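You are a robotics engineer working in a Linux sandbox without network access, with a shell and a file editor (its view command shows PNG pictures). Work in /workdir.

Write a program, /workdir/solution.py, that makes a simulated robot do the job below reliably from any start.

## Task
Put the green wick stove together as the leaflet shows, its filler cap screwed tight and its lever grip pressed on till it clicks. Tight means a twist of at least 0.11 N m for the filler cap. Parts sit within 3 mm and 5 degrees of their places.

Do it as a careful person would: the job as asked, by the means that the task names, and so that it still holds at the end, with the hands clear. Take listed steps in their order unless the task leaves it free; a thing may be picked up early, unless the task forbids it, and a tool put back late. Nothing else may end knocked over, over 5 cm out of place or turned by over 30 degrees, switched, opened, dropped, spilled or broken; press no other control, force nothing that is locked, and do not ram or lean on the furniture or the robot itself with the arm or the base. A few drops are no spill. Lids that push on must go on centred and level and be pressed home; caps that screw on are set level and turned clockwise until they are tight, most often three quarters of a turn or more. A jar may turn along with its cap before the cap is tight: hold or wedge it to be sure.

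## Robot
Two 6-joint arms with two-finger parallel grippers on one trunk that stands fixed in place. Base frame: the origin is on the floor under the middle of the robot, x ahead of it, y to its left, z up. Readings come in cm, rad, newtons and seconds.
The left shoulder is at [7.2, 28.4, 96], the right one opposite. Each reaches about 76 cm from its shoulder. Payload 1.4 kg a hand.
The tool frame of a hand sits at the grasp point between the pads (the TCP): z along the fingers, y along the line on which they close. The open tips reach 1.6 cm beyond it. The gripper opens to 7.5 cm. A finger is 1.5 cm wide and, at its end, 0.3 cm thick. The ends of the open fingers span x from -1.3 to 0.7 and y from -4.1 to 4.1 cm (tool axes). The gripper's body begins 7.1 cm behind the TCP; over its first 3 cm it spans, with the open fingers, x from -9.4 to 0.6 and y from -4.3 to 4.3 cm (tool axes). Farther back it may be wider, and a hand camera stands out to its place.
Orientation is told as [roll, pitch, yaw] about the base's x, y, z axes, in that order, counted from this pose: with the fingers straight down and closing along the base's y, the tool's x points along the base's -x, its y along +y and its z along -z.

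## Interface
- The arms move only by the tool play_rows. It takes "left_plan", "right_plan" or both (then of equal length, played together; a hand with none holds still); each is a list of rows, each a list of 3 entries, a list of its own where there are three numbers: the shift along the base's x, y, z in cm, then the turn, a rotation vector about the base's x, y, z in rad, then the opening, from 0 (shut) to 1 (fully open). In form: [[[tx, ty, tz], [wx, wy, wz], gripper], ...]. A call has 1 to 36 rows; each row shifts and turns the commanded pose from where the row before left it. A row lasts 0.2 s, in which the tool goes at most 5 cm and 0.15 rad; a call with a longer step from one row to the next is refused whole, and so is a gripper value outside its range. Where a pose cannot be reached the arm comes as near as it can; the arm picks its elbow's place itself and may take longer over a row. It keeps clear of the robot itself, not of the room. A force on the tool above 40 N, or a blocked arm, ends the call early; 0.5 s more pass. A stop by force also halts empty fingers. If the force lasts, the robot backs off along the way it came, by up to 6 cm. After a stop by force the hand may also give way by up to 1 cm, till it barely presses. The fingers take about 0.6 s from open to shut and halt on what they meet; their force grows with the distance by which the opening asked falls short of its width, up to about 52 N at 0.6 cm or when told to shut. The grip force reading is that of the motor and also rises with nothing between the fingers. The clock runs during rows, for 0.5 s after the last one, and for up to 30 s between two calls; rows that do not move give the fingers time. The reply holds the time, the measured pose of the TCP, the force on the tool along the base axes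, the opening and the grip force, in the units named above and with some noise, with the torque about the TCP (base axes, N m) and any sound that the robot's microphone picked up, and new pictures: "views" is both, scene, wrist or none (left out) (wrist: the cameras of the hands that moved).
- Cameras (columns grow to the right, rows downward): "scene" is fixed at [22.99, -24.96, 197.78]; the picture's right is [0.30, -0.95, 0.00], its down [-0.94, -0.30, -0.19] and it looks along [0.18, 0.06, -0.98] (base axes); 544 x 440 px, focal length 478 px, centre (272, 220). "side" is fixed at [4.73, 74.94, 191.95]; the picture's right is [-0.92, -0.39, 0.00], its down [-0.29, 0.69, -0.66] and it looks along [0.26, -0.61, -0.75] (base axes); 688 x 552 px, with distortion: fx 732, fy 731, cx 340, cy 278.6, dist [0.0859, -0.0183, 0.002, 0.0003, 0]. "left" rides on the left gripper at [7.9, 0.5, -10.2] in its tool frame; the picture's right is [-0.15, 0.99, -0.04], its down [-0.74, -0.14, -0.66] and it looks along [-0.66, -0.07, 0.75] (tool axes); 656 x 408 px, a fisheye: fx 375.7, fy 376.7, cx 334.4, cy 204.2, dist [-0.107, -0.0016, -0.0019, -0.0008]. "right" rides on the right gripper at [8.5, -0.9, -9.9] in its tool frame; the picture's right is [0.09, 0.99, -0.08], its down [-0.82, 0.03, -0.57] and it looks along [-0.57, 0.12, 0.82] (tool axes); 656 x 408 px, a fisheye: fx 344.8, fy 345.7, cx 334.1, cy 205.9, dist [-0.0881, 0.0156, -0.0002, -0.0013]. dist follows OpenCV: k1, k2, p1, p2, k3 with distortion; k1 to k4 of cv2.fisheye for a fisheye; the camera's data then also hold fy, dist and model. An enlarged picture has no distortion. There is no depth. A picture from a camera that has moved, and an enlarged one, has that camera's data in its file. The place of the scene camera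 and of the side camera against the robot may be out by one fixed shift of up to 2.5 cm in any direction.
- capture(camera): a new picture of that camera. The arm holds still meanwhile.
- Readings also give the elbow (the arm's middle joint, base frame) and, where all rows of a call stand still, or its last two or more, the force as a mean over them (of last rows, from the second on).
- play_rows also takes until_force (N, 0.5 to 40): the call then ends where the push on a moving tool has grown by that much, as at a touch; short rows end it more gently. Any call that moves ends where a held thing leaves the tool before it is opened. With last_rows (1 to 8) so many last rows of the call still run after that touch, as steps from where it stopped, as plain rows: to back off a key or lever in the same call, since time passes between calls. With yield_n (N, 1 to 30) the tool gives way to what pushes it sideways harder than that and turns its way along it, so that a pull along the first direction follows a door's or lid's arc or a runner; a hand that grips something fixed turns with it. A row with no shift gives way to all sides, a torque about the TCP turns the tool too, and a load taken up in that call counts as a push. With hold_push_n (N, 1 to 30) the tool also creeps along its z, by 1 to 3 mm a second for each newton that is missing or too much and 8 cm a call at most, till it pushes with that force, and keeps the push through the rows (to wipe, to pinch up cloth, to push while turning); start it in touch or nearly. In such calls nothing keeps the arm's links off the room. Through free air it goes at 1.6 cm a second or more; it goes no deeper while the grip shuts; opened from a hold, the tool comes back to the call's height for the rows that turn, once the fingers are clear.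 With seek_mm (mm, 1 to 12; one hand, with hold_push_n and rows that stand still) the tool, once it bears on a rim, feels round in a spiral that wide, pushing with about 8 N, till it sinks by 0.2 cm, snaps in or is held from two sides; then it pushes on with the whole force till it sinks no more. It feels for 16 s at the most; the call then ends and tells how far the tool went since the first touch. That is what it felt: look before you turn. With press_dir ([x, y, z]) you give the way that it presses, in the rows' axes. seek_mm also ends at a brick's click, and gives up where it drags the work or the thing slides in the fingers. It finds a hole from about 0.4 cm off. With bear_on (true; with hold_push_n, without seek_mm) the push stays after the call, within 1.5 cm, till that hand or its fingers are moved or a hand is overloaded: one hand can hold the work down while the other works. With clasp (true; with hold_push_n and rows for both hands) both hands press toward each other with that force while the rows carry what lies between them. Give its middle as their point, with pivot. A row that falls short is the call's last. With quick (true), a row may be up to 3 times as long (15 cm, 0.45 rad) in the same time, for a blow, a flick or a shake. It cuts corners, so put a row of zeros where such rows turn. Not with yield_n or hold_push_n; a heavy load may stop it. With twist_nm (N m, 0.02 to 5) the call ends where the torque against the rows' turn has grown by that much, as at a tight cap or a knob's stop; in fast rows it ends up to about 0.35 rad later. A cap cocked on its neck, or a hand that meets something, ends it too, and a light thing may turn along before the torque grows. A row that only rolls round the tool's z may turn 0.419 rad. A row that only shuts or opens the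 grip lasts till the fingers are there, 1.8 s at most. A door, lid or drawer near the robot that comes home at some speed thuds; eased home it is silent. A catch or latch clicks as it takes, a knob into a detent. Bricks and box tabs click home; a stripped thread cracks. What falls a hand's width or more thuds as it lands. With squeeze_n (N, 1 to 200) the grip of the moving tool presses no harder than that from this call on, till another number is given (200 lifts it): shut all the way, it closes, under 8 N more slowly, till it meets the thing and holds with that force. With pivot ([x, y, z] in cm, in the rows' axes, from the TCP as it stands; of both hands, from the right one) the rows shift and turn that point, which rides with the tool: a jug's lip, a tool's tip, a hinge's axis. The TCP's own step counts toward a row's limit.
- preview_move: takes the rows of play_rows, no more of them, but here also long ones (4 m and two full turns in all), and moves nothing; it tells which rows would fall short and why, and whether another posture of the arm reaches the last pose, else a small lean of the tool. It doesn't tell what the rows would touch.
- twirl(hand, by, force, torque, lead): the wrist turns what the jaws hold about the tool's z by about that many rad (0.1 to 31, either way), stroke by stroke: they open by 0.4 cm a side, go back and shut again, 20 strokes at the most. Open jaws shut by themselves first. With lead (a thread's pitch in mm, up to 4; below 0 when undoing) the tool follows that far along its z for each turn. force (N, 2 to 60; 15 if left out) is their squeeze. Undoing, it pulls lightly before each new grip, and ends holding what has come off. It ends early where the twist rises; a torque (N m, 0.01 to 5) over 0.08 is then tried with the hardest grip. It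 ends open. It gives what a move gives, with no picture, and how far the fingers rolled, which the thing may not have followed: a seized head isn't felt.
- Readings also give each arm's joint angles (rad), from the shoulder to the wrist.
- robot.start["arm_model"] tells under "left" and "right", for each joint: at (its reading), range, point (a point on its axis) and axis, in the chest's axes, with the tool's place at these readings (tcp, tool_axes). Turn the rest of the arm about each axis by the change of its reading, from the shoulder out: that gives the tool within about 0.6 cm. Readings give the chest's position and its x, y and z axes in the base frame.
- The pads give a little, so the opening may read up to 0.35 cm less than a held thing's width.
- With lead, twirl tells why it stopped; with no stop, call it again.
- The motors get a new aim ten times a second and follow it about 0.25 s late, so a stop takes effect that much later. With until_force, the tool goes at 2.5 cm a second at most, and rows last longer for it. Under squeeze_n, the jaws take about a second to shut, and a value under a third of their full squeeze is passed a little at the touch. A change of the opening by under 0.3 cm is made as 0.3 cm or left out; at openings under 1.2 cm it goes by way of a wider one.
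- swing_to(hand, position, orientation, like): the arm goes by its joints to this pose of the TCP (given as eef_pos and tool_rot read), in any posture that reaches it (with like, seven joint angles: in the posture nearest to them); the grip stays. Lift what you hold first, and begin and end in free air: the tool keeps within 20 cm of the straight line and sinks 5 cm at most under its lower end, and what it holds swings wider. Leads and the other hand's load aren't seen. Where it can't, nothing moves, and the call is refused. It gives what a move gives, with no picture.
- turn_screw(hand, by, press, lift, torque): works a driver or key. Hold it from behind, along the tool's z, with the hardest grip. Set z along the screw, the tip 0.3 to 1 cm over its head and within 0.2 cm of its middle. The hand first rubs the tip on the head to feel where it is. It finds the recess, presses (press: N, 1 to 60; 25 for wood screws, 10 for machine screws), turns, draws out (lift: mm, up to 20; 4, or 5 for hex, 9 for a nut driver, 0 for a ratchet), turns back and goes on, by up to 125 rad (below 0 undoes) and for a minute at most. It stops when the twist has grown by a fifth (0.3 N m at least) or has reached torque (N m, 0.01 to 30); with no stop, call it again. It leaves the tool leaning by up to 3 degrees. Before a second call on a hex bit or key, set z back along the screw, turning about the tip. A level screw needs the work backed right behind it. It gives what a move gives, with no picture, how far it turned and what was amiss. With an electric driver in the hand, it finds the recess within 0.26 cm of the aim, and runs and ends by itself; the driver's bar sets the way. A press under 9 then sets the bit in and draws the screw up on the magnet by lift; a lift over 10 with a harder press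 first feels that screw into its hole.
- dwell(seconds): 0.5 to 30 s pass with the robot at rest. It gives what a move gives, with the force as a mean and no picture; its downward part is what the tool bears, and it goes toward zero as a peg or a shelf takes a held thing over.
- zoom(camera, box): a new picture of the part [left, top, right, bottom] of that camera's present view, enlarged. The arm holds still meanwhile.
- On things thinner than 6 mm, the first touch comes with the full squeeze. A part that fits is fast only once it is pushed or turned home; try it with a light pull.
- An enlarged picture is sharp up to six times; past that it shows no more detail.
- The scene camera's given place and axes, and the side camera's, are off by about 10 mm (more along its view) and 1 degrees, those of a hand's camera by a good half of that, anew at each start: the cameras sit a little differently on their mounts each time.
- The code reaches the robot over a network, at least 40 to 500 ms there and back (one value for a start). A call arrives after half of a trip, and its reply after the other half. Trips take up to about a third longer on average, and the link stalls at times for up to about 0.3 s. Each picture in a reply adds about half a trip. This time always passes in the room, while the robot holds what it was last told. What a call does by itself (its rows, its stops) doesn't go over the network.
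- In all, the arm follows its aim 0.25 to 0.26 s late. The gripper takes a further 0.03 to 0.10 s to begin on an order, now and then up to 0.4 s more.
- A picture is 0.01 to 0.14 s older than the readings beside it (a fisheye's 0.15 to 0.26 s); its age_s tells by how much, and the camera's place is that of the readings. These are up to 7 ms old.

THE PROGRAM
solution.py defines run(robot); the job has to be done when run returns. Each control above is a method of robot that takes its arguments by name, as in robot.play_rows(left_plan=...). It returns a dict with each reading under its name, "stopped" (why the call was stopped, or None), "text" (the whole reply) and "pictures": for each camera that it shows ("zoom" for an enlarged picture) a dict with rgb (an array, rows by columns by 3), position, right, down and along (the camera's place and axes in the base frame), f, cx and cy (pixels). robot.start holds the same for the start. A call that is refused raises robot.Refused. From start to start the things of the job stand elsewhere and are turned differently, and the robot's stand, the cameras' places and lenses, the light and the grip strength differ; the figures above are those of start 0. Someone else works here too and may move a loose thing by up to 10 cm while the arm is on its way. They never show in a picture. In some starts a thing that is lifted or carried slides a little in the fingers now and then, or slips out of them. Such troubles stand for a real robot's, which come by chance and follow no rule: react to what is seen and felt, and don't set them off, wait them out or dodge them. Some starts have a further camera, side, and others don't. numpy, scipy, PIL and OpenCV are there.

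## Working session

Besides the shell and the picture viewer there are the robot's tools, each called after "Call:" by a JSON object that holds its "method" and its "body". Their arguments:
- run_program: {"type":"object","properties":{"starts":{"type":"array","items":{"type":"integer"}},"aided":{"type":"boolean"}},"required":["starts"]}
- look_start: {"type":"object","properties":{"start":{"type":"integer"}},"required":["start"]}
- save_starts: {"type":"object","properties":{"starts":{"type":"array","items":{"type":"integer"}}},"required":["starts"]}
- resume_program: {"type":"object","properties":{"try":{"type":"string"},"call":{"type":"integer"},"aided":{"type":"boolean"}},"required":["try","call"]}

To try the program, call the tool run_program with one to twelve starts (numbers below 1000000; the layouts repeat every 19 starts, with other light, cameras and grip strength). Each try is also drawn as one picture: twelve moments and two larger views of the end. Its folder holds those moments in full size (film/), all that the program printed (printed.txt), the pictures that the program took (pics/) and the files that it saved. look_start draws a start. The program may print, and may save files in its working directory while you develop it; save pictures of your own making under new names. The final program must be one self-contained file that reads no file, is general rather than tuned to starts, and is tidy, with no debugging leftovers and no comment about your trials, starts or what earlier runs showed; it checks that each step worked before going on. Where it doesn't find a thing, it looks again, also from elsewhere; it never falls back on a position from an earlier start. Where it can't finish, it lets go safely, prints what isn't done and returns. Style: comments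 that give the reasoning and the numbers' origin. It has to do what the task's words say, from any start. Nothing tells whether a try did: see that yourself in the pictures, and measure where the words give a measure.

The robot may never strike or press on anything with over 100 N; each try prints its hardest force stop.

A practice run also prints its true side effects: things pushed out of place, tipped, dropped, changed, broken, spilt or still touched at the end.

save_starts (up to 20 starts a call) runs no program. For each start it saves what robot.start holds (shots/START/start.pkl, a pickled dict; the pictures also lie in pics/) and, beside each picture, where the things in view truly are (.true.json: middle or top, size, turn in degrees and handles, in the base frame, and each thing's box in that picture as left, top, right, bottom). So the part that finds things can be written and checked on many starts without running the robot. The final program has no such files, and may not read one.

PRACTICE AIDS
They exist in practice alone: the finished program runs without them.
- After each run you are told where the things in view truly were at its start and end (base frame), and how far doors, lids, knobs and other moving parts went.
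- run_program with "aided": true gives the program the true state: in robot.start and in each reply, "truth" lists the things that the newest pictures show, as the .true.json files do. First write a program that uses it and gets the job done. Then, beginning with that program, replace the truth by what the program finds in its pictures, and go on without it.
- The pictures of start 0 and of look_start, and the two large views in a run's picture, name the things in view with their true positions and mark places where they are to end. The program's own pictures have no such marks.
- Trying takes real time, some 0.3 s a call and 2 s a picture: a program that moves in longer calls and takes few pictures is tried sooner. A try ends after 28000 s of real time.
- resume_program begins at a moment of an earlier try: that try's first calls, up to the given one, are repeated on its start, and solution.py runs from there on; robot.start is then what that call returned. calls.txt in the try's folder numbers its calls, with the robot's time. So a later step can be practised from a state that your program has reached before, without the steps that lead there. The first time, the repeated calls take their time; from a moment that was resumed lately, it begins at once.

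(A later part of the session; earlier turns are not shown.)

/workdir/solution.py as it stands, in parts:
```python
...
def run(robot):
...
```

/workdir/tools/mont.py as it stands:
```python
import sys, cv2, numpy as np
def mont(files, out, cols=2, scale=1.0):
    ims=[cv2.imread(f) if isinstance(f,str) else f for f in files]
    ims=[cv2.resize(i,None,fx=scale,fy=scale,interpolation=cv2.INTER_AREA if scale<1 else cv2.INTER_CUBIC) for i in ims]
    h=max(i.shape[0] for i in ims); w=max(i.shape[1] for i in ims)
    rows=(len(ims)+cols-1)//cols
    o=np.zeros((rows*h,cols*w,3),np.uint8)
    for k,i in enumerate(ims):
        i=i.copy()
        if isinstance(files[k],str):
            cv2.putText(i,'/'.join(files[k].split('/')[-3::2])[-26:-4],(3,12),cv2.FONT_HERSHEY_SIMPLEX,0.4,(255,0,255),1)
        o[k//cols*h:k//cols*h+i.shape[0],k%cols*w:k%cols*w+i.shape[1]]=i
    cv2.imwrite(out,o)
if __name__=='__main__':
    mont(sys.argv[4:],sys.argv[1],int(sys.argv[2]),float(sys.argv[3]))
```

```bash
cd /workdir; python3 - <<'EOF'
import pickle,sys
sys.path.insert(0,'tools'); from mont import mont
L=pickle.load(open('runs/005_start13/log.pkl','rb'))
z=[(d['n'],d['tag']) for d in L if d['pics']]
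print(z)
f=[f'runs/005_start13/pics/{n:03d}_zoom.png' for n,t in z if t.startswith('zoom')]
mont(f[:12],'tmp/a.png',4,.65)
EOF
```

```text
[(0, 'start'), (5, 'cap scene'), (6, 'zoom scene'), (7, 'cap side'), (8, 'zoom side'), (10, 'zoom left'), (12, 'zoom left'), (14, 'zoom left'), (16, 'zoom left'), (18, 'zoom left'), (20, 'zoom left'), (21, 'zoom scene'), (22, 'zoom side'), (24, 'zoom left'), (26, 'zoom left'), (28, 'zoom left'), (30, 'zoom left'), (32, 'zoom left'), (34, 'zoom left'), (35, 'zoom scene'), (36, 'zoom side'), (38, 'zoom left'), (40, 'zoom left'), (42, 'zoom left'), (44, 'zoom left'), (46, 'zoom left'), (48, 'zoom left'), (49, 'zoom scene'), (50, 'zoom side'), (52, 'zoom left'), (54, 'zoom left'), (56, 'zoom left'), (58, 'zoom left'), (60, 'zoom left'), (62, 'zoom left'), (63, 'zoom scene'), (64, 'zoom side'), (68, 'zoom right'), (70, 'zoom right'), (72, 'zoom right'), (74, 'zoom right'), (76, 'zoom right'), (78, 'zoom right'), (79, 'zoom scene'), (80, 'zoom side'), (82, 'zoom right'), (84, 'zoom right'), (86, 'zoom right'), (88, 'zoom right'), (90, 'zoom right'), (92, 'zoom right'), (93, 'zoom scene'), (94, 'zoom side'), (96, 'zoom right'), (98, 'zoom right'), (100, 'zoom right'), (102, 'zoom right'), (104, 'zoom right'), (106, 'zoom right'), (107, 'zoom scene'), (108, 'zoom side'), (110, 'zoom right'), (112, 'zoom right'), (114, 'zoom right'), (116, 'zoom right'), (118, 'zoom right'), (120, 'zoom right'), (121, 'zoom scene'), (122, 'zoom side')][ WARN:0@0.013] global loadsave.cpp:275 findDecoder imread_('runs/005_start13/pics/006_zoom.png'): can't open/read file: check file path/integrity
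[ WARN:0@0.013] global loadsave.cpp:275 findDecoder imread_('runs/005_start13/pics/008_zoom.png'): can't open/read file: check file path/integrity
[ WARN:0@0.013] global loadsave.cpp:275 findDecoder imread_('runs/005_start13/pics/010_zoom.png'): can't open/read file: check file path/integrity
[ WARN:0@0.048] global loadsave.cpp:275 findDecoder imread_('runs/005_start13/pics/016_zoom.png'): can't open/read file: check file path/integrity
[ WARN:0@0.048] global loadsave.cpp:275 findDecoder imread_('runs/005_start13/pics/018_zoom.png'): can't open/read file: check file path/integrity
[ WARN:0@0.048] global loadsave.cpp:275 findDecoder imread_('runs/005_start13/pics/020_zoom.png'): can't open/read file: check file path/integrity
[ WARN:0@0.064] global loadsave.cpp:275 findDecoder imread_('runs/005_start13/pics/022_zoom.png'): can't open/read file: check file path/integrity
Traceback (most recent call last):
  File "<stdin>", line 7, in <module>
  File "/workdir/tools/mont.py", line 4, in mont
    ims=[cv2.resize(i,None,fx=scale,fy=scale,interpolation=cv2.INTER_AREA if scale<1 else cv2.INTER_CUBIC) for i in ims]
         ~~~~~~~~~~^^^^^^^^^^^^^^^^^^^^^^^^^^^^^^^^^^^^^^^^^^^^^^^^^^^^^^^^^^^^^^^^^^^^^^^^^^^^^^^^^^^^^^^
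cv2.error: OpenCV(4.12.0) /io/opencv/modules/imgproc/src/resize.cpp:4208: error: (-215:Assertion failed) !ssize.empty() in function 'resize'
```

View /workdir/tmp/a.png

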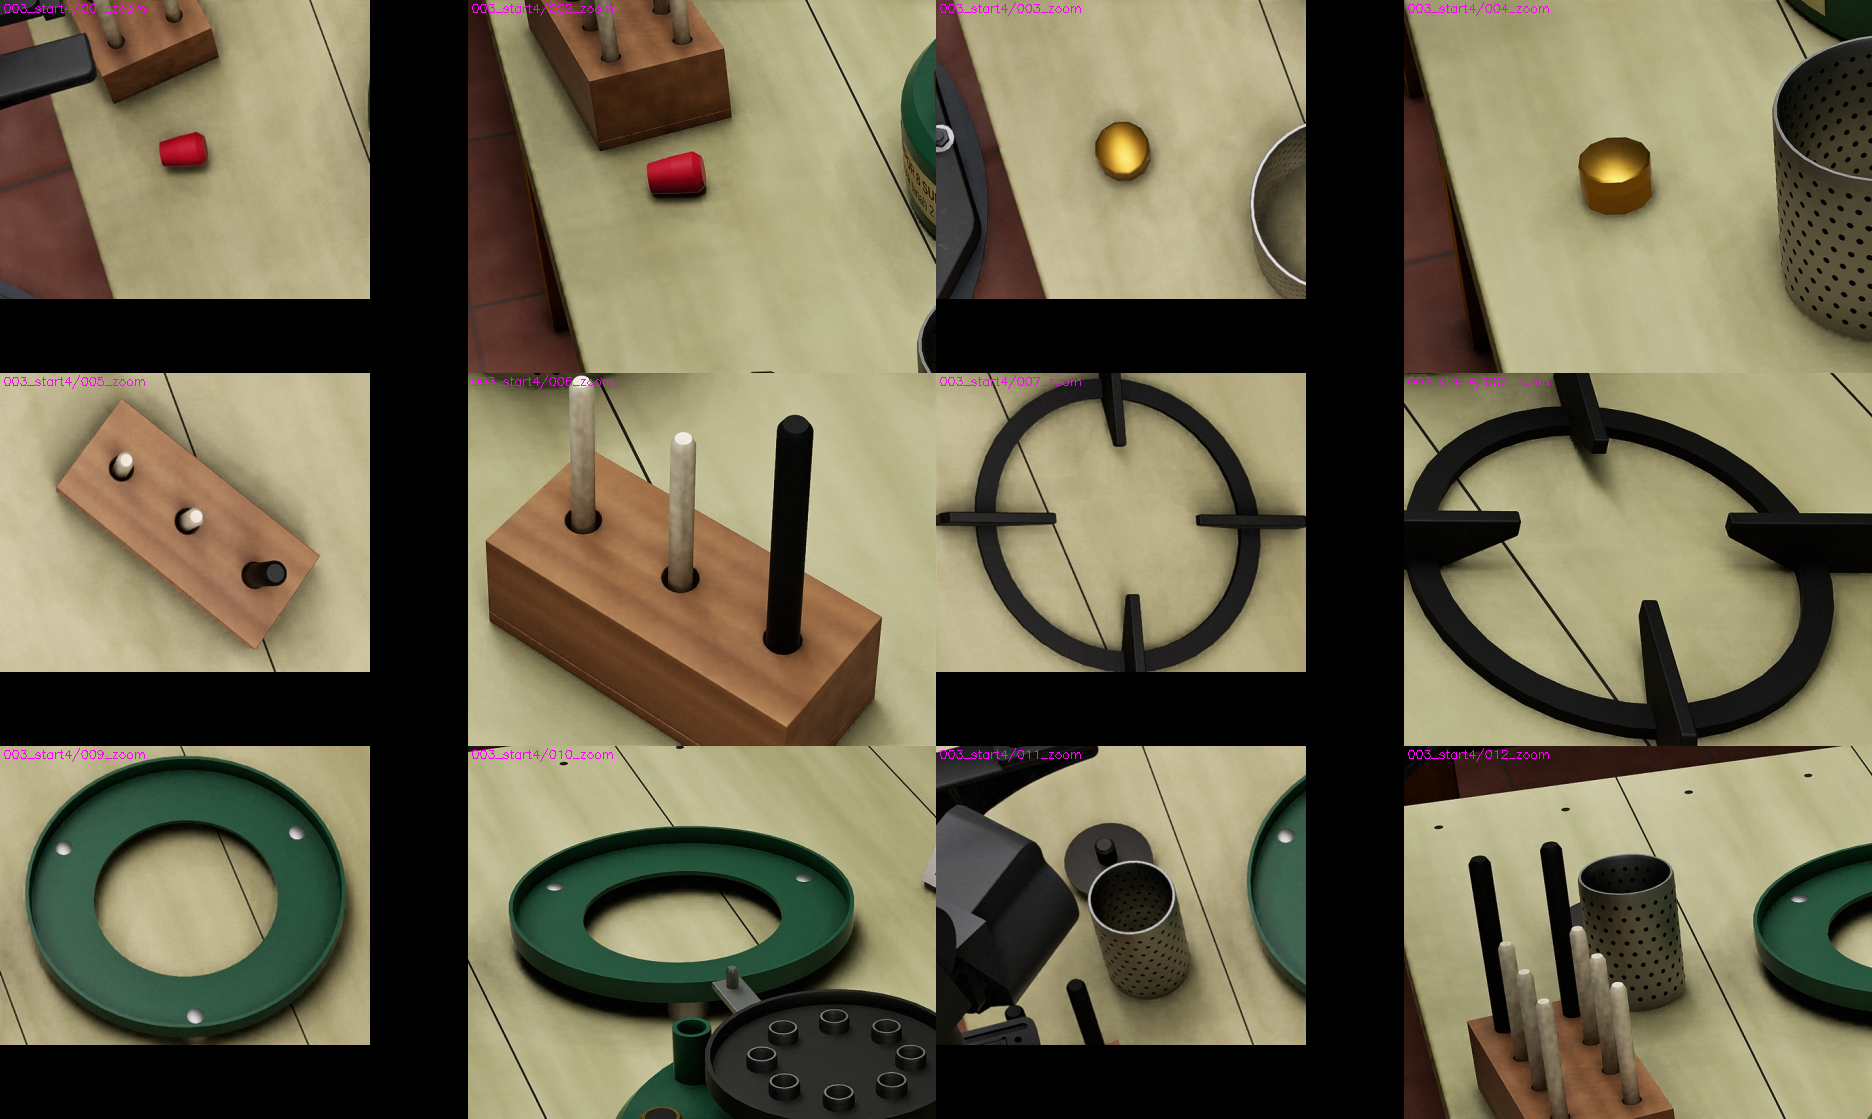

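```bash
cd /workdir; ls runs/005_start13/pics/*.png | xargs -n1 basename | tr '\n' ' '; du -sh runs; df -h /workdir | tail -1; python3 tools/mont.py tmp/a.png 4 0.6 runs/005_start13/pics/00[2-9]_zoom.png runs/005_start13/pics/01[0-4]_zoom.png
```

```text
000_left.png 000_right.png 000_scene.png 000_side.png 006_scene.png 007_zoom.png 008_side.png 009_zoom.png 012_zoom.png 014_zoom.png 017_zoom.png 019_zoom.png 021_zoom.png 024_zoom.png 025_zoom.png 026_zoom.png 029_zoom.png 031_zoom.png 033_zoom.png 036_zoom.png 038_zoom.png 041_zoom.png 042_zoom.png 043_zoom.png 046_zoom.png 048_zoom.png 051_zoom.png 053_zoom.png 056_zoom.png 058_zoom.png 059_zoom.png 060_zoom.png 063_zoom.png 065_zoom.png 068_zoom.png 070_zoom.png 073_zoom.png 075_zoom.png 076_zoom.png 077_zoom.png 083_zoom.png 085_zoom.png 088_zoom.png 090_zoom.png 093_zoom.png 095_zoom.png 096_zoom.png 097_zoom.png 100_zoom.png 102_zoom.png 105_zoom.png 107_zoom.png 110_zoom.png 112_zoom.png 113_zoom.png 114_zoom.png 117_zoom.png 119_zoom.png 122_zoom.png 124_zoom.png 126_zoom.png 129_zoom.png 130_zoom.png 131_zoom.png 133_zoom.png 135_zoom.png 138_zoom.png 140_zoom.png 143_zoom.png 145_zoom.png 146_zoom.png 147_zoom.png 116M	runs
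/dev/vda        252G  1.6G   80G   2% /
```

```bash
cd /workdir; python3 tools/mont.py tmp/a.png 4 0.55 $(ls runs/005_start13/pics/*_zoom.png | head -12)
```

```text
(no output)
```

View /workdir/tmp/a.png

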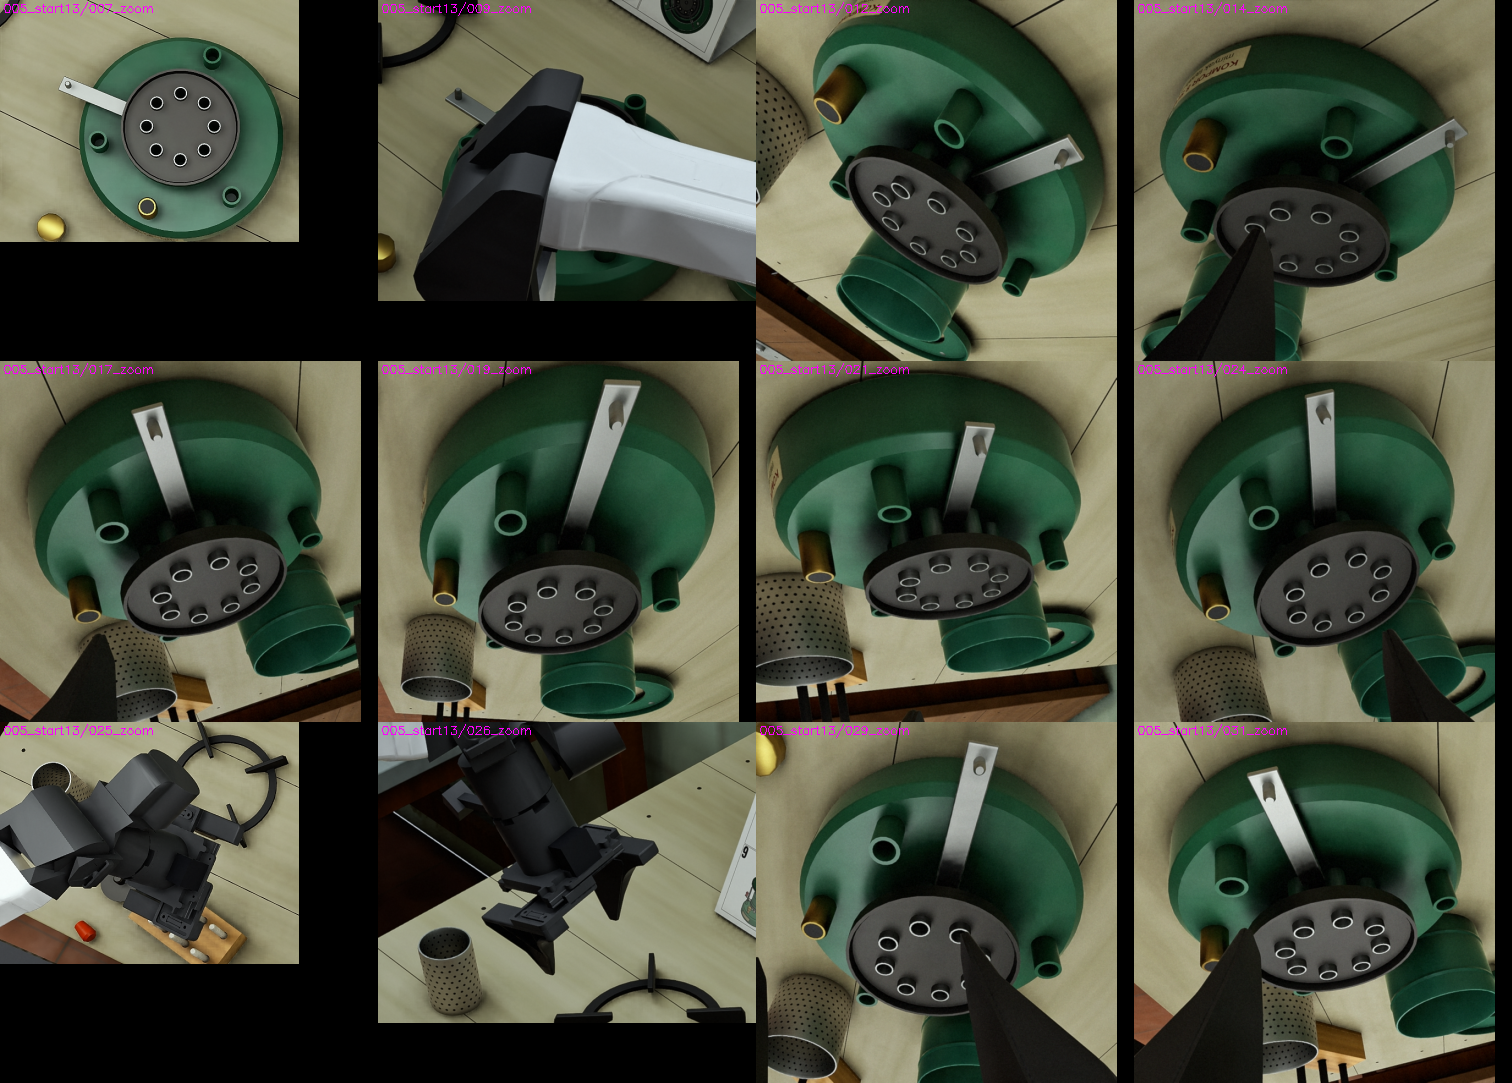

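```bash
cd /workdir; cat > src/a_geom.py <<'EOF'
import itertools

import cv2
import numpy as np
from scipy.spatial import ConvexHull
from scipy.spatial.transform import Rotation

# ---------------------------------------------------------------------------
# Poses: 4 x 4 matrices, lengths in cm
# ---------------------------------------------------------------------------

UP = np.array([0.0, 0.0, 1.0])
DEG = np.pi / 180


def unit(v):
    v = np.asarray(v, float)
    return v / (np.linalg.norm(v, axis=-1, keepdims=True) + 1e-12)


def norm(v):
    return np.linalg.norm(v, axis=-1)


def wrap(angle, period=2 * np.pi):
    return (angle + period / 2) % period - period / 2


def rot(vector):
    return Rotation.from_rotvec(vector).as_matrix()


def rotvec(matrix):
    return Rotation.from_matrix(matrix[..., :3, :3]).as_rotvec()


def pose(place=(0, 0, 0), axes=np.eye(3)):
    place, axes = np.asarray(place, float), np.asarray(axes, float)
    T = np.zeros(np.broadcast_shapes(place.shape[:-1], axes.shape[:-2]) + (4, 4))
    T[..., :3, :3], T[..., :3, 3], T[..., 3, 3] = axes, place, 1
    return T


def upright(place, yaw=0.0):
    return pose(place, rot(np.multiply.outer(yaw, UP)))


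def yaw_of(T):
    return np.arctan2(T[1, 0] - T[0, 1], T[0, 0] + T[1, 1])


def inv(T):
    back = np.swapaxes(T[..., :3, :3], -1, -2)
    return pose(-(back @ T[..., :3, 3:])[..., 0], back)


def apply(T, points):
    points = np.asarray(points, float)
    shift = T[..., :3, 3] if points.ndim == 1 else T[..., None, :3, 3]
    return points @ np.swapaxes(T[..., :3, :3], -1, -2) + shift


def shifted(T, by):
    return pose(T[..., :3, 3] + by, T[..., :3, :3])


def nudge(T, step):
    """T shifted by step[:3] and turned about its own origin by step[3:] (outer axes)."""
    return pose(T[..., :3, 3] + step[..., :3], rot(step[..., 3:]) @ T[..., :3, :3])


def between(A, B):
    """The step that nudges A onto B."""
    turn = B[..., :3, :3] @ np.swapaxes(A[..., :3, :3], -1, -2)
    return np.concatenate([B[..., :3, 3] - A[..., :3, 3], rotvec(turn)], -1)


def swing(a, b):
    """The shortest rotation that takes direction a to direction b."""
    a, b = unit(a), unit(b)
    axis = np.cross(a, b)
    return rot(unit(axis) * np.arctan2(norm(axis), a @ b))


def polar(radius, angle, z=0.0):
    return np.stack(np.broadcast_arrays(radius * np.cos(angle), radius * np.sin(angle), z), -1)
EOF
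cat > src/b_shape.py <<'EOF'
from a_geom import *

# ---------------------------------------------------------------------------
# Shapes: turned profiles and convex blocks, with their edges as a camera sees them
# ---------------------------------------------------------------------------

# Typical colours of upward faces. They only tell which way an edge's contrast should go.
WOOD, OAK, GREEN, PALE_GREEN = (205, 195, 150), (175, 120, 70), (45, 100, 68), (70, 130, 95)
IRON, BLACK, STEEL, TIN = (85, 80, 76), (30, 30, 30), (190, 186, 180), (150, 140, 120)
BRASS, RED, COTTON = (200, 150, 50), (215, 30, 45), (255, 250, 235)


def shade(colour, upward):
    """The room is lit from above, so walls and undersides look darker than tops."""
    return np.multiply.outer(0.62 + 0.38 * np.asarray(upward), colour)


def tone(rgb):
    """Logarithmic brightness: differences in it don't depend on exposure or colour cast."""
    return np.log(np.asarray(rgb, np.float32) + np.float32(25))


def lathe(profile, colour, at=(0, 0), colours=None, blind=()):
    """A body turned about a vertical axis through `at`. The (radius, height) profile runs
    outward along the bottom and up the outside. `colours` overrides single bands of it, and
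    the corners listed in `blind` give no usable edge."""
    return dict(profile=np.array(profile, float), colour=colour, at=np.array(at[:2], float),
                colours=colours or {}, blind=blind)


def block(corners, colour, edges=True):
    """A convex body."""
    corners = np.array(corners, float)
    hull = ConvexHull(corners)
    planes = hull.equations[np.unique(hull.equations.round(4), axis=0, return_index=True)[1]]
    lines = []
    for i, neighbours in enumerate(hull.neighbors if edges else []):
        for j in neighbours[neighbours > i]:
            a, b = hull.equations[i, :3], hull.equations[j, :3]
            if a @ b < 0.9995:
                ends = np.intersect1d(hull.simplices[i], hull.simplices[j])
                lines.append((corners[ends[0]], corners[ends[1]], unit(a + b)))
    return dict(corners=corners, planes=planes, lines=lines, colour=colour)


def box(xs, ys, zs, colour, edges=True):
    return block(list(itertools.product(xs, ys, zs)), colour, edges)


class Shape:
    def __init__(self, *bodies):
        self.bodies = bodies
        self.blocks = [b for b in bodies if "planes" in b]
        self.lines = [line for b in self.blocks for line in b["lines"]]
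        bands, tints, rings, extent = [], [], [], [b["corners"] for b in self.blocks]
        for body in (b for b in bodies if "profile" in b):
            profile, at = body["profile"], body["at"]
            normals = unit(np.diff(profile, axis=0)[:, ::-1] * [1, -1])
            for i, normal in enumerate(normals):
                bands.append(np.r_[at, profile[i], profile[i + 1]])
                tint = shade(body["colours"].get(i, body["colour"]), normal[1])
                tints.append(tint * (0.55 if normal[0] < -0.5 else 1))
            for i, corner in enumerate(profile):
                if corner[0] > 0 and i not in body["blind"]:
                    rings.append(np.r_[at, corner, unit(normals[max(i - 1, 0):i + 1].sum(0))])
                extent.append(polar(corner[0], np.arange(8) * np.pi / 4, corner[1]) + [*at, 0])
        self.bands = np.array(bands).reshape(-1, 6)
        self.tints = np.array(tints).reshape(-1, 3)
        self.rings = np.array(rings).reshape(-1, 6)
        self.extent = np.concatenate(extent)
        self.middle = (self.extent.min(0) + self.extent.max(0)) / 2
        self.radius = norm(self.extent - self.middle).max()

    def edges(self, eye, gap):
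        """Points about `gap` apart on all creases and outlines: place, tangent, way out."""
        found = []
        for x, y, r, z, out_r, out_z in self.rings:
            count = int(np.clip(2 * np.pi * r / gap, 14, 90))
            angle = np.arange(count) * 2 * np.pi / count
            found.append((polar(r, angle, z) + [x, y, 0], polar(1, angle + np.pi / 2),
                          polar(out_r, angle, out_z)))
        lines = list(self.lines)
        for x, y, r0, z0, r1, z1 in self.bands[self.bands[:, 5] > self.bands[:, 3] + 0.1]:
            out_r, out_z = unit([z1 - z0, r0 - r1])
            away = np.hypot(eye[0] - x, eye[1] - y) + 1e-9
            cosine = (r0 * out_r + (z0 - eye[2]) * out_z) / (out_r * away)
            for side in (-1, 1) if abs(cosine) < 1 else ():
                angle = np.arctan2(eye[1] - y, eye[0] - x) + side * np.arccos(cosine)
                c, s = np.cos(angle), np.sin(angle)
                lines.append(np.array([[x + r0 * c, y + r0 * s, z0], [x + r1 * c, y + r1 * s, z1],
                                       [out_r * c, out_r * s, out_z]]))
        for a, b, out in lines:
            count = int(np.clip(norm(b - a) / gap, 2, 40))
            part = (np.arange(count)[:, None] + 0.5) / count
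            found.append((a + part * (b - a), unit(b - a) + 0 * part, out + 0 * part))
        return [np.concatenate(column) for column in zip(*found)]

    def cast(self, eye, rays):
        """For each ray from the eye: the multiple of it at which it hits, and the colour there."""
        depth, tint = np.full(len(rays), np.inf), np.zeros((len(rays), 3))
        near = np.flatnonzero(norm(np.cross(unit(rays), self.middle - eye)) < self.radius * 1.09)
        if not len(near):
            return depth, tint
        rays = rays[near]
        hits, tints = [], []
        with np.errstate(all="ignore"):
            if len(self.bands):
                x, y, r0, z0, r1, z1 = self.bands.T
                dx, dy, dz = (rays[:, i, None] + 1e-7 for i in range(3))
                # With u running from 0 to 1 across a band, the ray is at t0 + u * t1.
                t0, t1 = (z0 - eye[2]) / dz, (z1 - z0) / dz
                px, py = eye[0] - x + t0 * dx, eye[1] - y + t0 * dy
                a = t1 * t1 * (dx * dx + dy * dy) - (r1 - r0) ** 2
                b = t1 * (px * dx + py * dy) - r0 * (r1 - r0)
                root = np.sqrt(b * b - a * (px * px + py * py - r0 * r0))
                best = np.full(a.shape, np.inf)
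                for u in ((-b - root) / a, (-b + root) / a):
                    t = t0 + u * t1
                    best = np.where((u >= 0) & (u <= 1) & (t > 0) & (t < best), t, best)
                hits.append(best.min(1))
                tints.append(self.tints[best.argmin(1)])
            for body in self.blocks:
                normals = body["planes"][:, :3]
                slope = rays @ normals.T
                t = -(normals @ eye + body["planes"][:, 3]) / slope
                entry = np.where(slope < 0, t, -np.inf)
                first, last = entry.max(1), np.where(slope >= 0, t, np.inf).min(1)
                hits.append(np.where((first < last) & (first > 0), first, np.inf))
                tints.append(shade(body["colour"], normals[entry.argmax(1), 2]))
        winner = np.argmin(hits, 0), np.arange(len(near))
        depth[near], tint[near] = np.array(hits)[winner], np.array(tints)[winner]
        return depth, tint


class Thing:
    """A shape at a pose and a scale."""

    def __init__(self, name, shape, T, scale=1.0):
        self.name, self.shape, self.T, self.scale = name, shape, T, scale

    def at(self, points):
        return apply(self.T, np.asarray(points, float) * self.scale)

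    def own(self, points):
        return apply(inv(self.T), points) / self.scale

    @property
    def middle(self):
        return self.at(self.shape.middle)

    @property
    def radius(self):
        return self.shape.radius * self.scale

    def cast(self, eye, rays):
        return self.shape.cast(self.own(eye), rays @ self.T[:3, :3] / self.scale)


def cast(things, eye, rays):
    """The nearest hit among several things; a ray that misses them all sees the table."""
    depth, tint = np.full(len(rays), np.inf), np.tile(np.array(WOOD, float), (len(rays), 1))
    for thing in things:
        hit, colour = thing.cast(eye, rays)
        nearer = hit < depth
        depth[nearer], tint[nearer] = hit[nearer], colour[nearer]
    return depth, tint
EOF
cat > src/d_view.py <<'EOF'
from b_shape import *

# ---------------------------------------------------------------------------
# Pictures, and fitting shapes to the edges in them
# ---------------------------------------------------------------------------


class View:
    """An enlarged picture (they have no distortion) with its camera's pose T."""

    def __init__(self, name, picture, T):
        self.name, self.rgb, self.T = name, picture["rgb"], T
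        self.f = picture["f"]
        # The camera's data count from the picture's corner, OpenCV from the first pixel's middle.
        self.centre = np.array([picture["cx"], picture["cy"]]) - 0.5
        self.size = np.array(self.rgb.shape[1::-1])
        self.blurred = {}

    def project(self, points, T=None):
        local = apply(inv(self.T if T is None else T), points)
        return self.f * local[..., :2] / np.maximum(local[..., 2:], 1e-3) + self.centre

    def rays(self, pixels):
        flat = (np.asarray(pixels, float) - self.centre) / self.f
        return np.concatenate([flat, np.ones(flat.shape[:-1] + (1,))], -1) @ self.T[:3, :3].T

    def on_level(self, pixels, z):
        rays = self.rays(pixels)
        return self.T[:3, 3] + rays * (z - self.T[2, 3]) / rays[..., 2:]

    def inside(self, pixels, margin=3):
        return np.all((pixels > margin) & (pixels < self.size - 1 - margin), -1)

    def tones(self, pixels, blur):
        if blur not in self.blurred:
            self.blurred[blur] = cv2.GaussianBlur(self.rgb.astype(np.float32), (0, 0), blur)
        return cv2.remap(self.blurred[blur], pixels.astype(np.float32), None, cv2.INTER_LINEAR,
                         borderMode=cv2.BORDER_REPLICATE)


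class Outline:
    """The edges of a thing that a view should show, with the contrast to expect across each."""

    def __init__(self, view, thing, others=(), spacing=8, keep=None):
        self.view, self.thing = view, thing
        eye, axes = view.T[:3, 3], thing.T[:3, :3]
        scene = [thing] + [other for other in others if other is not thing]
        gap = spacing * norm(thing.middle - eye) / view.f / thing.scale
        own, along, out = thing.shape.edges(thing.own(eye), gap)
        points = thing.at(own)
        use = view.inside(view.project(points))
        if keep is not None:
            use &= keep(own)
        own, along, out, points = own[use], along[use], out[use], points[use]
        use = cast(scene, eye, points + 0.015 * out @ axes.T - eye)[0] > 1
        own, along, points = own[use], along[use], points[use]
        pixels = view.project(points)
        across = unit(view.project(points + 0.01 * along @ axes.T) - pixels)[:, ::-1] * [1, -1]
        before, after = (tone(cast(scene, eye, view.rays(pixels + side * across))[1])
                         for side in (-1.0, 1.0))
        use = norm(after - before) > 0.08
        self.own, self.along, self.contrast = own[use], along[use], (after - before)[use]

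    def __len__(self):
        return len(self.own)

    def pixels(self):
        pixels = self.view.project(self.thing.at(self.own))
        ahead = self.view.project(self.thing.at(self.own + 0.01 * self.along))
        return pixels, unit(ahead - pixels)[:, ::-1] * [1, -1]

    def strength(self, before, after, rows=slice(None)):
        """From 0 to 1: how well the colours on two sides of a place suit each edge."""
        step = tone(after) - tone(before)
        expected = self.contrast[rows, None].astype(np.float32)
        size = np.sqrt(np.einsum("...i,...i", step, step)) + 1e-6
        agreement = np.einsum("...i,...i", step, unit(expected)) / size
        # A weak expected contrast may be reversed by shadows and reflections; a strong one not.
        floor = np.clip(1.0 - norm(expected) / 0.9, 0.0, 0.6)
        return size / (size + 0.15) * np.clip(2 * agreement, floor, 1)

    def search(self, reach):
        """The best edge within `reach` pixels of each point: its place, normal and strength."""
        pixels, across = self.pixels()
        stride = max(0.5, reach / 12)
        offsets = np.arange(-14, 15) * stride
        colours = self.view.tones(pixels[:, None] + offsets[:, None] * across[:, None],
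                                  0.7 if reach < 10 else 1.3)
        slope = norm(colours[:, 2:] - colours[:, :-2])
        strength = self.strength(colours[:, :-4], colours[:, 4:])
        left, middle, right = slope[:, :-2], slope[:, 1:-1], slope[:, 2:]
        offsets = offsets[2:-2]
        strength *= (middle >= left) & (middle > right) & (np.abs(offsets) <= reach)
        best = np.arange(len(pixels)), np.argmax(strength * np.exp(-(offsets / reach) ** 2), 1)
        fraction = (right - left)[best] / (2 * (2 * middle - left - right)[best] + 1e-6)
        offset = offsets[best[1]] + np.clip(fraction, -0.5, 0.5) * stride
        return pixels + offset[:, None] * across, across, strength[best]

    def support(self, reach=2.0):
        """The share of the expected edges that the picture bears out."""
        return float(np.mean(self.search(reach)[2] > 0.33)) if len(self) else 0.0

    def scores(self, pixels, rows, width):
        """Mean edge strength for many trial placements; pixels is points x trials x 2."""
        across = self.pixels()[1][rows, None] * width
        return self.strength(self.view.tones(pixels - across, width / 2),
                             self.view.tones(pixels + across, width / 2), rows).mean(0)

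    def best_shift(self, reach, stride):
        """The shift in the picture, up to `reach` pixels, that suits the edges best."""
        rows = np.unique(np.linspace(0, len(self) - 1, 250).astype(int))
        steps = np.arange(-(reach // stride), reach // stride + 1) * stride
        shifts = np.stack(np.meshgrid(steps, steps), -1).reshape(-1, 2)
        scores = self.scores(self.pixels()[0][rows, None] + shifts, rows, max(stride, 1.5))
        return shifts[scores.argmax()], scores.max()
EOF
cat > exp/tankfit.py <<'EOF'
import sys,glob,pickle; sys.path[:0]=['/workdir/src','/workdir/tools']
from d_view import *
from mont import mont
np.set_printoptions(precision=3,suppress=True,linewidth=200)
def load(run):
    L=pickle.load(open(run+'/log.pkl','rb')); fs=sorted(glob.glob(run+'/pics/*_zoom.png')); out=[]
    for d,f in zip([d for d in L if 'zoom' in d['pics']],fs):
        p=dict(d['pics']['zoom']); p['rgb']=cv2.imread(f)[:,:,::-1].copy()
        A=np.array([p['right'],p['down'],p['along']]).T
        v=View(d['tag'].split()[-1],p,pose(p['position'],Rotation.from_matrix(A).as_matrix())); v.d=d; v.T0=v.T.copy(); v.file=f; out.append(v)
    return out
def draw(v,ols,scale=1):
    im=cv2.resize(v.rgb[:,:,::-1].copy(),None,fx=scale,fy=scale,interpolation=cv2.INTER_CUBIC)
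    for o in ols:
        if not len(o): continue
        px,_=o.pixels(); ok=o.search(2.)[2]>.33
        for p,k in zip(px,ok): cv2.circle(im,tuple(np.round(((p+.5)*scale-.5)*8).astype(int)),8,(0,255,255) if k else (0,0,255),-1,cv2.LINE_AA,3)
    return im
G=dict(h1=4.4,h2=5.,rc=11.3,pr=6.8,pri=6.55,pz0=8.8,pz1=10.1,pf=9.3,tR=3.85,to=.75,ti=.6,tz=10.2,sR=9.7,so=1.05,si=.75,sz=8.,nR=9.2,no=1.1,ni=.8,nz=8.5,lw=.9,lz0=7.2,lz1=7.5,lx=15.2,px=14.3,pinr=.35,pinz=9.,pinc=.25,pinz0=8.7,R=12.)
def tank_shape(g):
    B=[lathe([(g['R'],0),(g['R'],g['h1']),(g['rc'],g['h2']),(0,g['h2'])],GREEN,blind=(0,)),
       lathe([(0,g['pz0']),(g['pr'],g['pz0']),(g['pr'],g['pz1']),(g['pri'],g['pz1']),(g['pri'],g['pf']),(0,g['pf'])],IRON,colours={1:BLACK,3:BLACK}),
       lathe([(g['no'],g['h2']),(g['no'],g['nz']),(g['ni'],g['nz']),(0,g['nz'])],BRASS,(0,g['nR']),{2:IRON}),
       lathe([(g['pinr'],g['lz1']),(g['pinr'],g['pinz0']),(g['pinc'],g['pinz']),(0,g['pinz'])],STEEL,(g['px'],0),blind=(1,)),
       box((3,g['lx']),(-g['lw'],g['lw']),(g['lz0'],g['lz1']),STEEL)]
    for k in range(8): B.append(lathe([(g['to'],g['pf']),(g['to'],g['tz']),(g['ti'],g['tz']),(g['ti'],g['pf']+.01),(0,g['pf']+.01)],IRON,polar(g['tR'],(22.5+45*k)*DEG),{1:STEEL,3:BLACK},blind=(3,)))
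    for k in range(3): B.append(lathe([(g['so'],g['h2']),(g['so'],g['sz']),(g['si'],g['sz']),(g['si'],g['h2']+.01),(0,g['h2']+.01)],GREEN,polar(g['sR'],(30+120*k)*DEG),{1:PALE_GREEN,3:BLACK},blind=(3,)))
    return Shape(*B)
def camfit(v,t,reaches):
    for reach in reaches:
        o=Outline(v,t)
        for rep in range(2):
            tg,n,w=o.search(reach); X=t.at(o.own); w=w*(w>.25)
            for it in range(4):
                f=lambda T:((v.project(X,T)-tg)*n).sum(1)
                r=f(v.T); J=np.array([(f(nudge(v.T,e*1e-4))-r)/1e-4 for e in np.eye(6)]).T
                W=w/(1+(r/(reach/4))**2)**2
                v.T=nudge(v.T,-np.linalg.solve(J.T@(J*W[:,None])+np.diag([1,1,1,100,100,100.])*(1 if v.name in('left','right') else 100),J.T@(W*r)))
    return Outline(v,t)
def coarse(v,t,reach=90):
    best=None; T0=v.T.copy()
    for roll in(-4,0,4):
        v.T=nudge(T0,np.r_[0,0,0,unit(t.middle-T0[:3,3])*roll*DEG])
        sh,sc=Outline(v,t).best_shift(reach,5); c=v.project(t.middle)
        v.T=pose(v.T[:3,3],swing(v.rays(c+sh),v.rays(c))@v.T[:3,:3])
        s=camfit(v,t,(16,10,6,4)).support(3)
        if best is None or s>best[0]: best=s,v.T
    v.T=best[1]; return best[0]
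def truth_tank(V,g):
    tr=[t for d in V for t in d.d['truth'] if t['name']=='stove tank'][0]; s=(tr['size'][0]+tr['size'][1])/51.2; yaw=(tr['yaw']+180)*DEG
    return Thing('tank',tank_shape(g),upright(np.r_[tr['centre'][:2],tr['foot_top_z'][0]]-polar(1.6*s,yaw),yaw),s)
if __name__=='__main__':
    import time
    V=load('runs/005_start13'); t=truth_tank(V,G); W=[V[0]]+[v for v in V if v.name in('left','right')][::10]
    ims=[]
    for v in W:
        t0=time.time(); s=coarse(v,t); d=between(v.T0,v.T); print(v.name,round(s,2),d[:3],d[3:]/DEG,time.time()-t0); ims.append(draw(v,[Outline(v,t)]))
    mont(ims,'tmp/a.png',3,.8)
EOF
python3 exp/tankfit.py
```

```text
scene 0.92 [-0.096  0.982 -0.56 ] [ 0.854  0.093 -1.084] 0.38411545753479004
left 0.75 [-0.971  1.281  0.601] [-1.861  0.642  0.19 ] 0.3608396053314209
left 0.59 [0.079 0.303 1.471] [ 1.16   2.673 -1.025] 0.37587547302246094
left 0.8 [ 0.351  1.649 -0.049] [-1.134  1.876  0.012] 0.3729701042175293
right 0.73 [-0.061  0.553  0.313] [ 0.909 -0.56   0.325] 0.36503052711486816
right 0.66 [0.852 0.286 0.18 ] [ 0.405 -0.156  0.388] 0.34682440757751465
```

View /workdir/tmp/a.png

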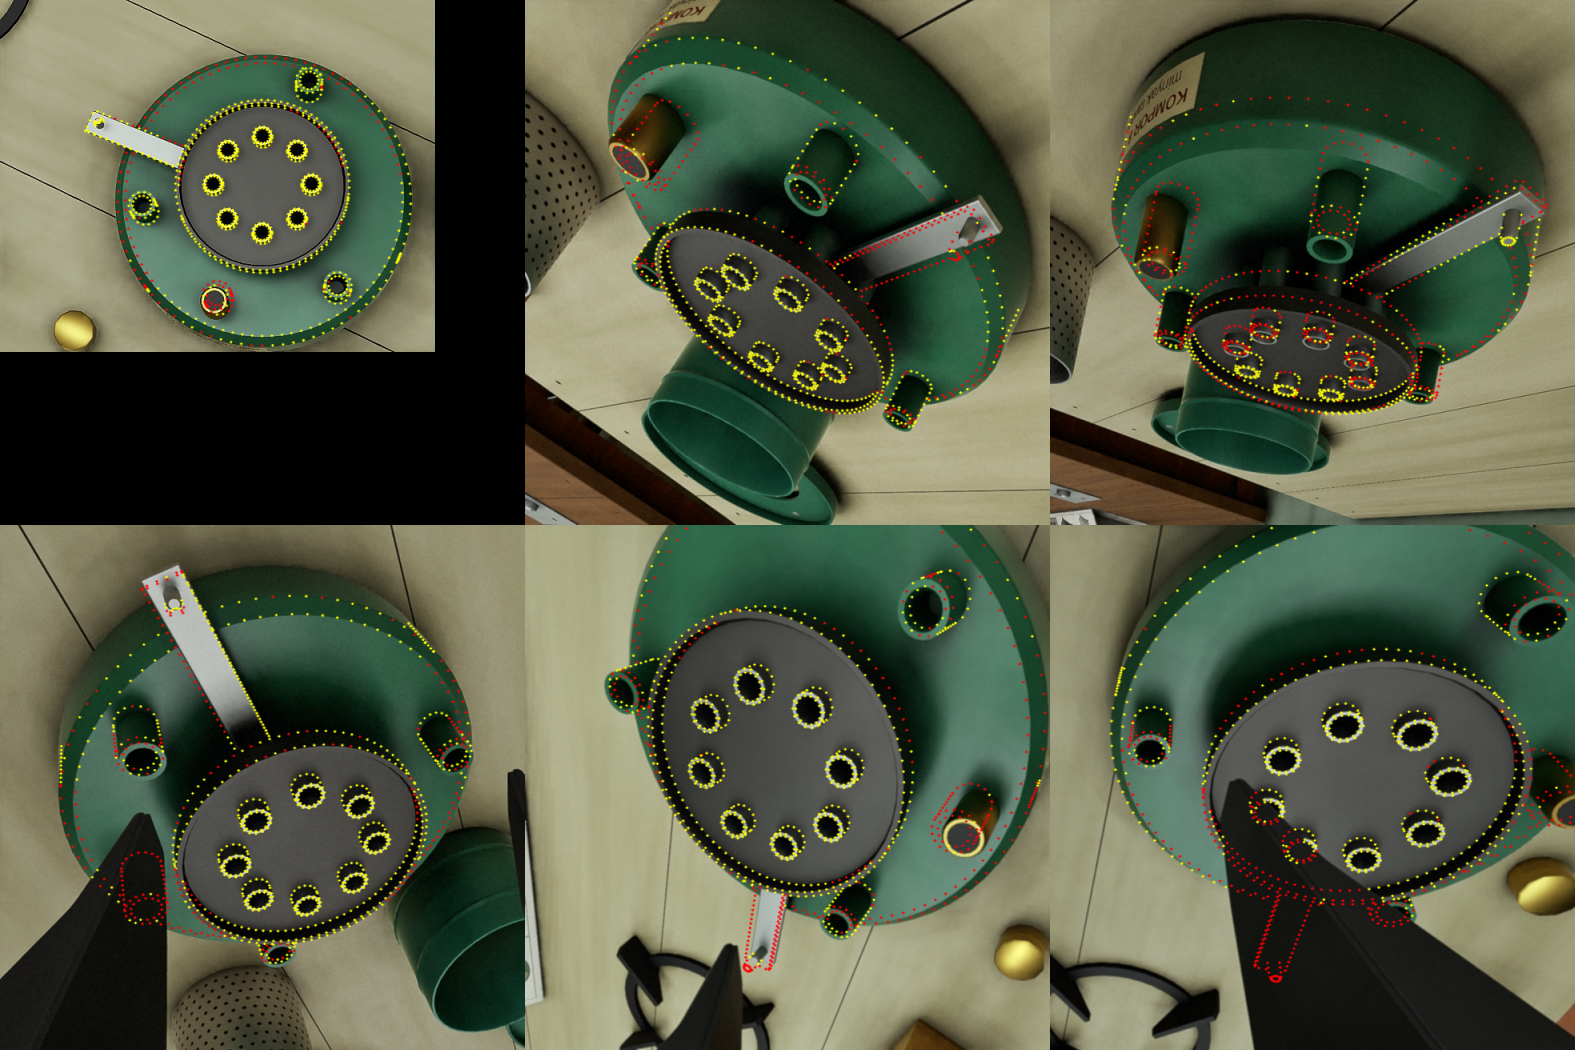

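```bash
cd /workdir; cat > exp/geofit.py <<'EOF'
from tankfit import *
from scipy.spatial import cKDTree
def shape_jac(o,make,g,keys,shapes):
    """d own / d param for the points of outline o"""
    t=o.thing; v=o.view; eye=t.own(v.T[:3,3]); gap=o.spacing*norm(t.middle-v.T[:3,3])/v.f/t.scale
    base=t.shape.edges(eye,gap)[0]; idx=cKDTree(base).query(o.own)[1]; D=[]
    for k in keys:
        e=shapes[k].edges(eye,gap)[0]
        if len(e)!=len(base) or np.abs(e-base).max()>1e-2: d=(e[cKDTree(e).query(o.own)[1]]-o.own)/1e-4; d[norm(d)>50]=0
        else: d=(e-base)[idx]/1e-4
        D.append(d)
    return D
def geofit(pairs,make,g,keys,reach,spacing=8,free='view',prior=10.,others=()):
    """pairs: (view, thing); each pair has own 6 dof (marginalised) if free=='view'"""
    sh=make(g); shapes={k:make({**g,k:g[k]+1e-4}) for k in keys}; K=len(keys); rows=[]
    for v,t in pairs:
        t.shape=sh; o=Outline(v,t,others,spacing); o.spacing=spacing
        if len(o)<10: continue
        tg,n,w=o.search(reach); w=w*(w>.25); X=t.at(o.own); f=lambda X,T:((v.project(X,T)-tg)*n).sum(1); r=f(X,v.T)
        Jc=np.array([(f(X,nudge(v.T,e*1e-4))-r)/1e-4 for e in np.eye(6)]).T
        Jg=np.array([(f(t.at(o.own+1e-4*d),v.T)-r)/1e-4 for d in shape_jac(o,make,g,keys,shapes)]).T
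        rows.append([v,r,w,Jc,Jg,np.zeros(6)])
    dg=np.zeros(K)
    for it in range(8):
        H=prior*np.eye(K); b=np.zeros(K); st=[]
        for v,r,w,Jc,Jg,dc in rows:
            e=r+Jc@dc+Jg@dg; W=w/(1+(e/(reach/3))**2)**2
            A=np.linalg.inv(Jc.T@(Jc*W[:,None])+np.diag([1,1,1,100,100,100.])*(1 if free=='view' else 1e9)); Bm=Jc.T@(Jg*W[:,None]); c=Jc.T@(W*r)
            H+=Jg.T@(Jg*W[:,None])-Bm.T@A@Bm; b+=Jg.T@(W*r)-Bm.T@A@c; st.append((A,Bm,c))
        dg=-np.linalg.solve(H,b)
        for row,(A,Bm,c) in zip(rows,st): row[5]=-A@(c+Bm@dg)
    for row in rows: row[0].T=nudge(row[0].T,row[5])
    g={**g,**{k:g[k]+d for k,d in zip(keys,dg)}}; sh=make(g)
    for v,t in pairs: t.shape=sh
    return g
if __name__=='__main__':
    g=dict(G,sz=8.6,nz=9.,no=1.,nR=9.4,pz0=9.1,h1=4.8,h2=5.4,lx=15.2)
    for run in('runs/005_start13','runs/005_start0'):
        V=load(run); t=truth_tank(V,g); W=[v for v in V if v.name in('left','right')]
        for v in W: coarse(v,t,120)
        keys=[k for k in g if k not in('tz','R')]
        for reach in ((14,10,8,6) if '13' in run else ())+(4,3,2,2):
            g=geofit([(v,t) for v in W if Outline(v,t).support(3)>.5],tank_shape,g,keys,reach)
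            if reach==6:
                for v in W: v.T=v.T0.copy(); coarse(v,t,120)
        print({k:round(float(x),3) for k,x in g.items()}); print(np.array([Outline(v,t).support() for v in W]).round(2))
        pickle.dump([(v.name,v.T0,v.T,v.d,Outline(v,t).support()) for v in W],open('tmp/fix'+run.split('start')[1]+'.pkl','wb'))
    mont([draw(v,[Outline(v,t)]) for v in W[3::24]],'tmp/a.png',2,1)
EOF
time python3 exp/geofit.py
```

```text
{'h1': 4.694, 'h2': 5.47, 'rc': 11.35, 'pr': 6.727, 'pri': 6.453, 'pz0': 9.007, 'pz1': 10.189, 'pf': 9.428, 'tR': 3.82, 'to': 0.757, 'ti': 0.602, 'tz': 10.2, 'sR': 9.547, 'so': 1.044, 'si': 0.778, 'sz': 8.489, 'nR': 9.65, 'no': 0.964, 'ni': 0.788, 'nz': 8.792, 'lw': 0.851, 'lz0': 6.795, 'lz1': 6.796, 'lx': 15.222, 'px': 14.268, 'pinr': 0.347, 'pinz': 8.368, 'pinc': 0.305, 'pinz0': 7.818, 'R': 12.0}
[0.9  0.86 0.89 0.9  0.9  0.91 0.83 0.86 0.87 0.9  0.88 0.9  0.92 0.88 0.74 0.89 0.87 0.9  0.89 0.92 0.87 0.93 0.92 0.52 0.83 0.87 0.88 0.86 0.9  0.89 0.92 0.89 0.65 0.89 0.86 0.9  0.91 0.91 0.84
 0.89 0.71 0.91 0.86 0.88 0.93 0.8  0.89 0.91]
{'h1': 4.712, 'h2': 5.469, 'rc': 11.352, 'pr': 6.726, 'pri': 6.461, 'pz0': 8.994, 'pz1': 10.195, 'pf': 9.422, 'tR': 3.822, 'to': 0.749, 'ti': 0.614, 'tz': 10.2, 'sR': 9.553, 'so': 1.045, 'si': 0.786, 'sz': 8.49, 'nR': 9.654, 'no': 0.956, 'ni': 0.797, 'nz': 8.794, 'lw': 0.87, 'lz0': 6.811, 'lz1': 6.817, 'lx': 15.246, 'px': 14.279, 'pinr': 0.349, 'pinz': 8.084, 'pinc': 0.236, 'pinz0': 8.075, 'R': 12.0}
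[0.43 0.7  0.9  0.92 0.8  0.63 0.9  0.92 0.91 0.91 0.81 0.53 0.88 0.88 0.7  0.92 0.89 0.87 0.88 0.85 0.86 0.7  0.73 0.82 0.92 0.9  0.91 0.93 0.77 0.93 0.91 0.92 0.79 0.91 0.92 0.9  0.83 0.89 0.61
 0.89 0.93 0.91 0.91 0.93 0.92 0.91 0.91 0.68]
real	2m15.293s
user	2m15.481s
sys	0m2.669s
```

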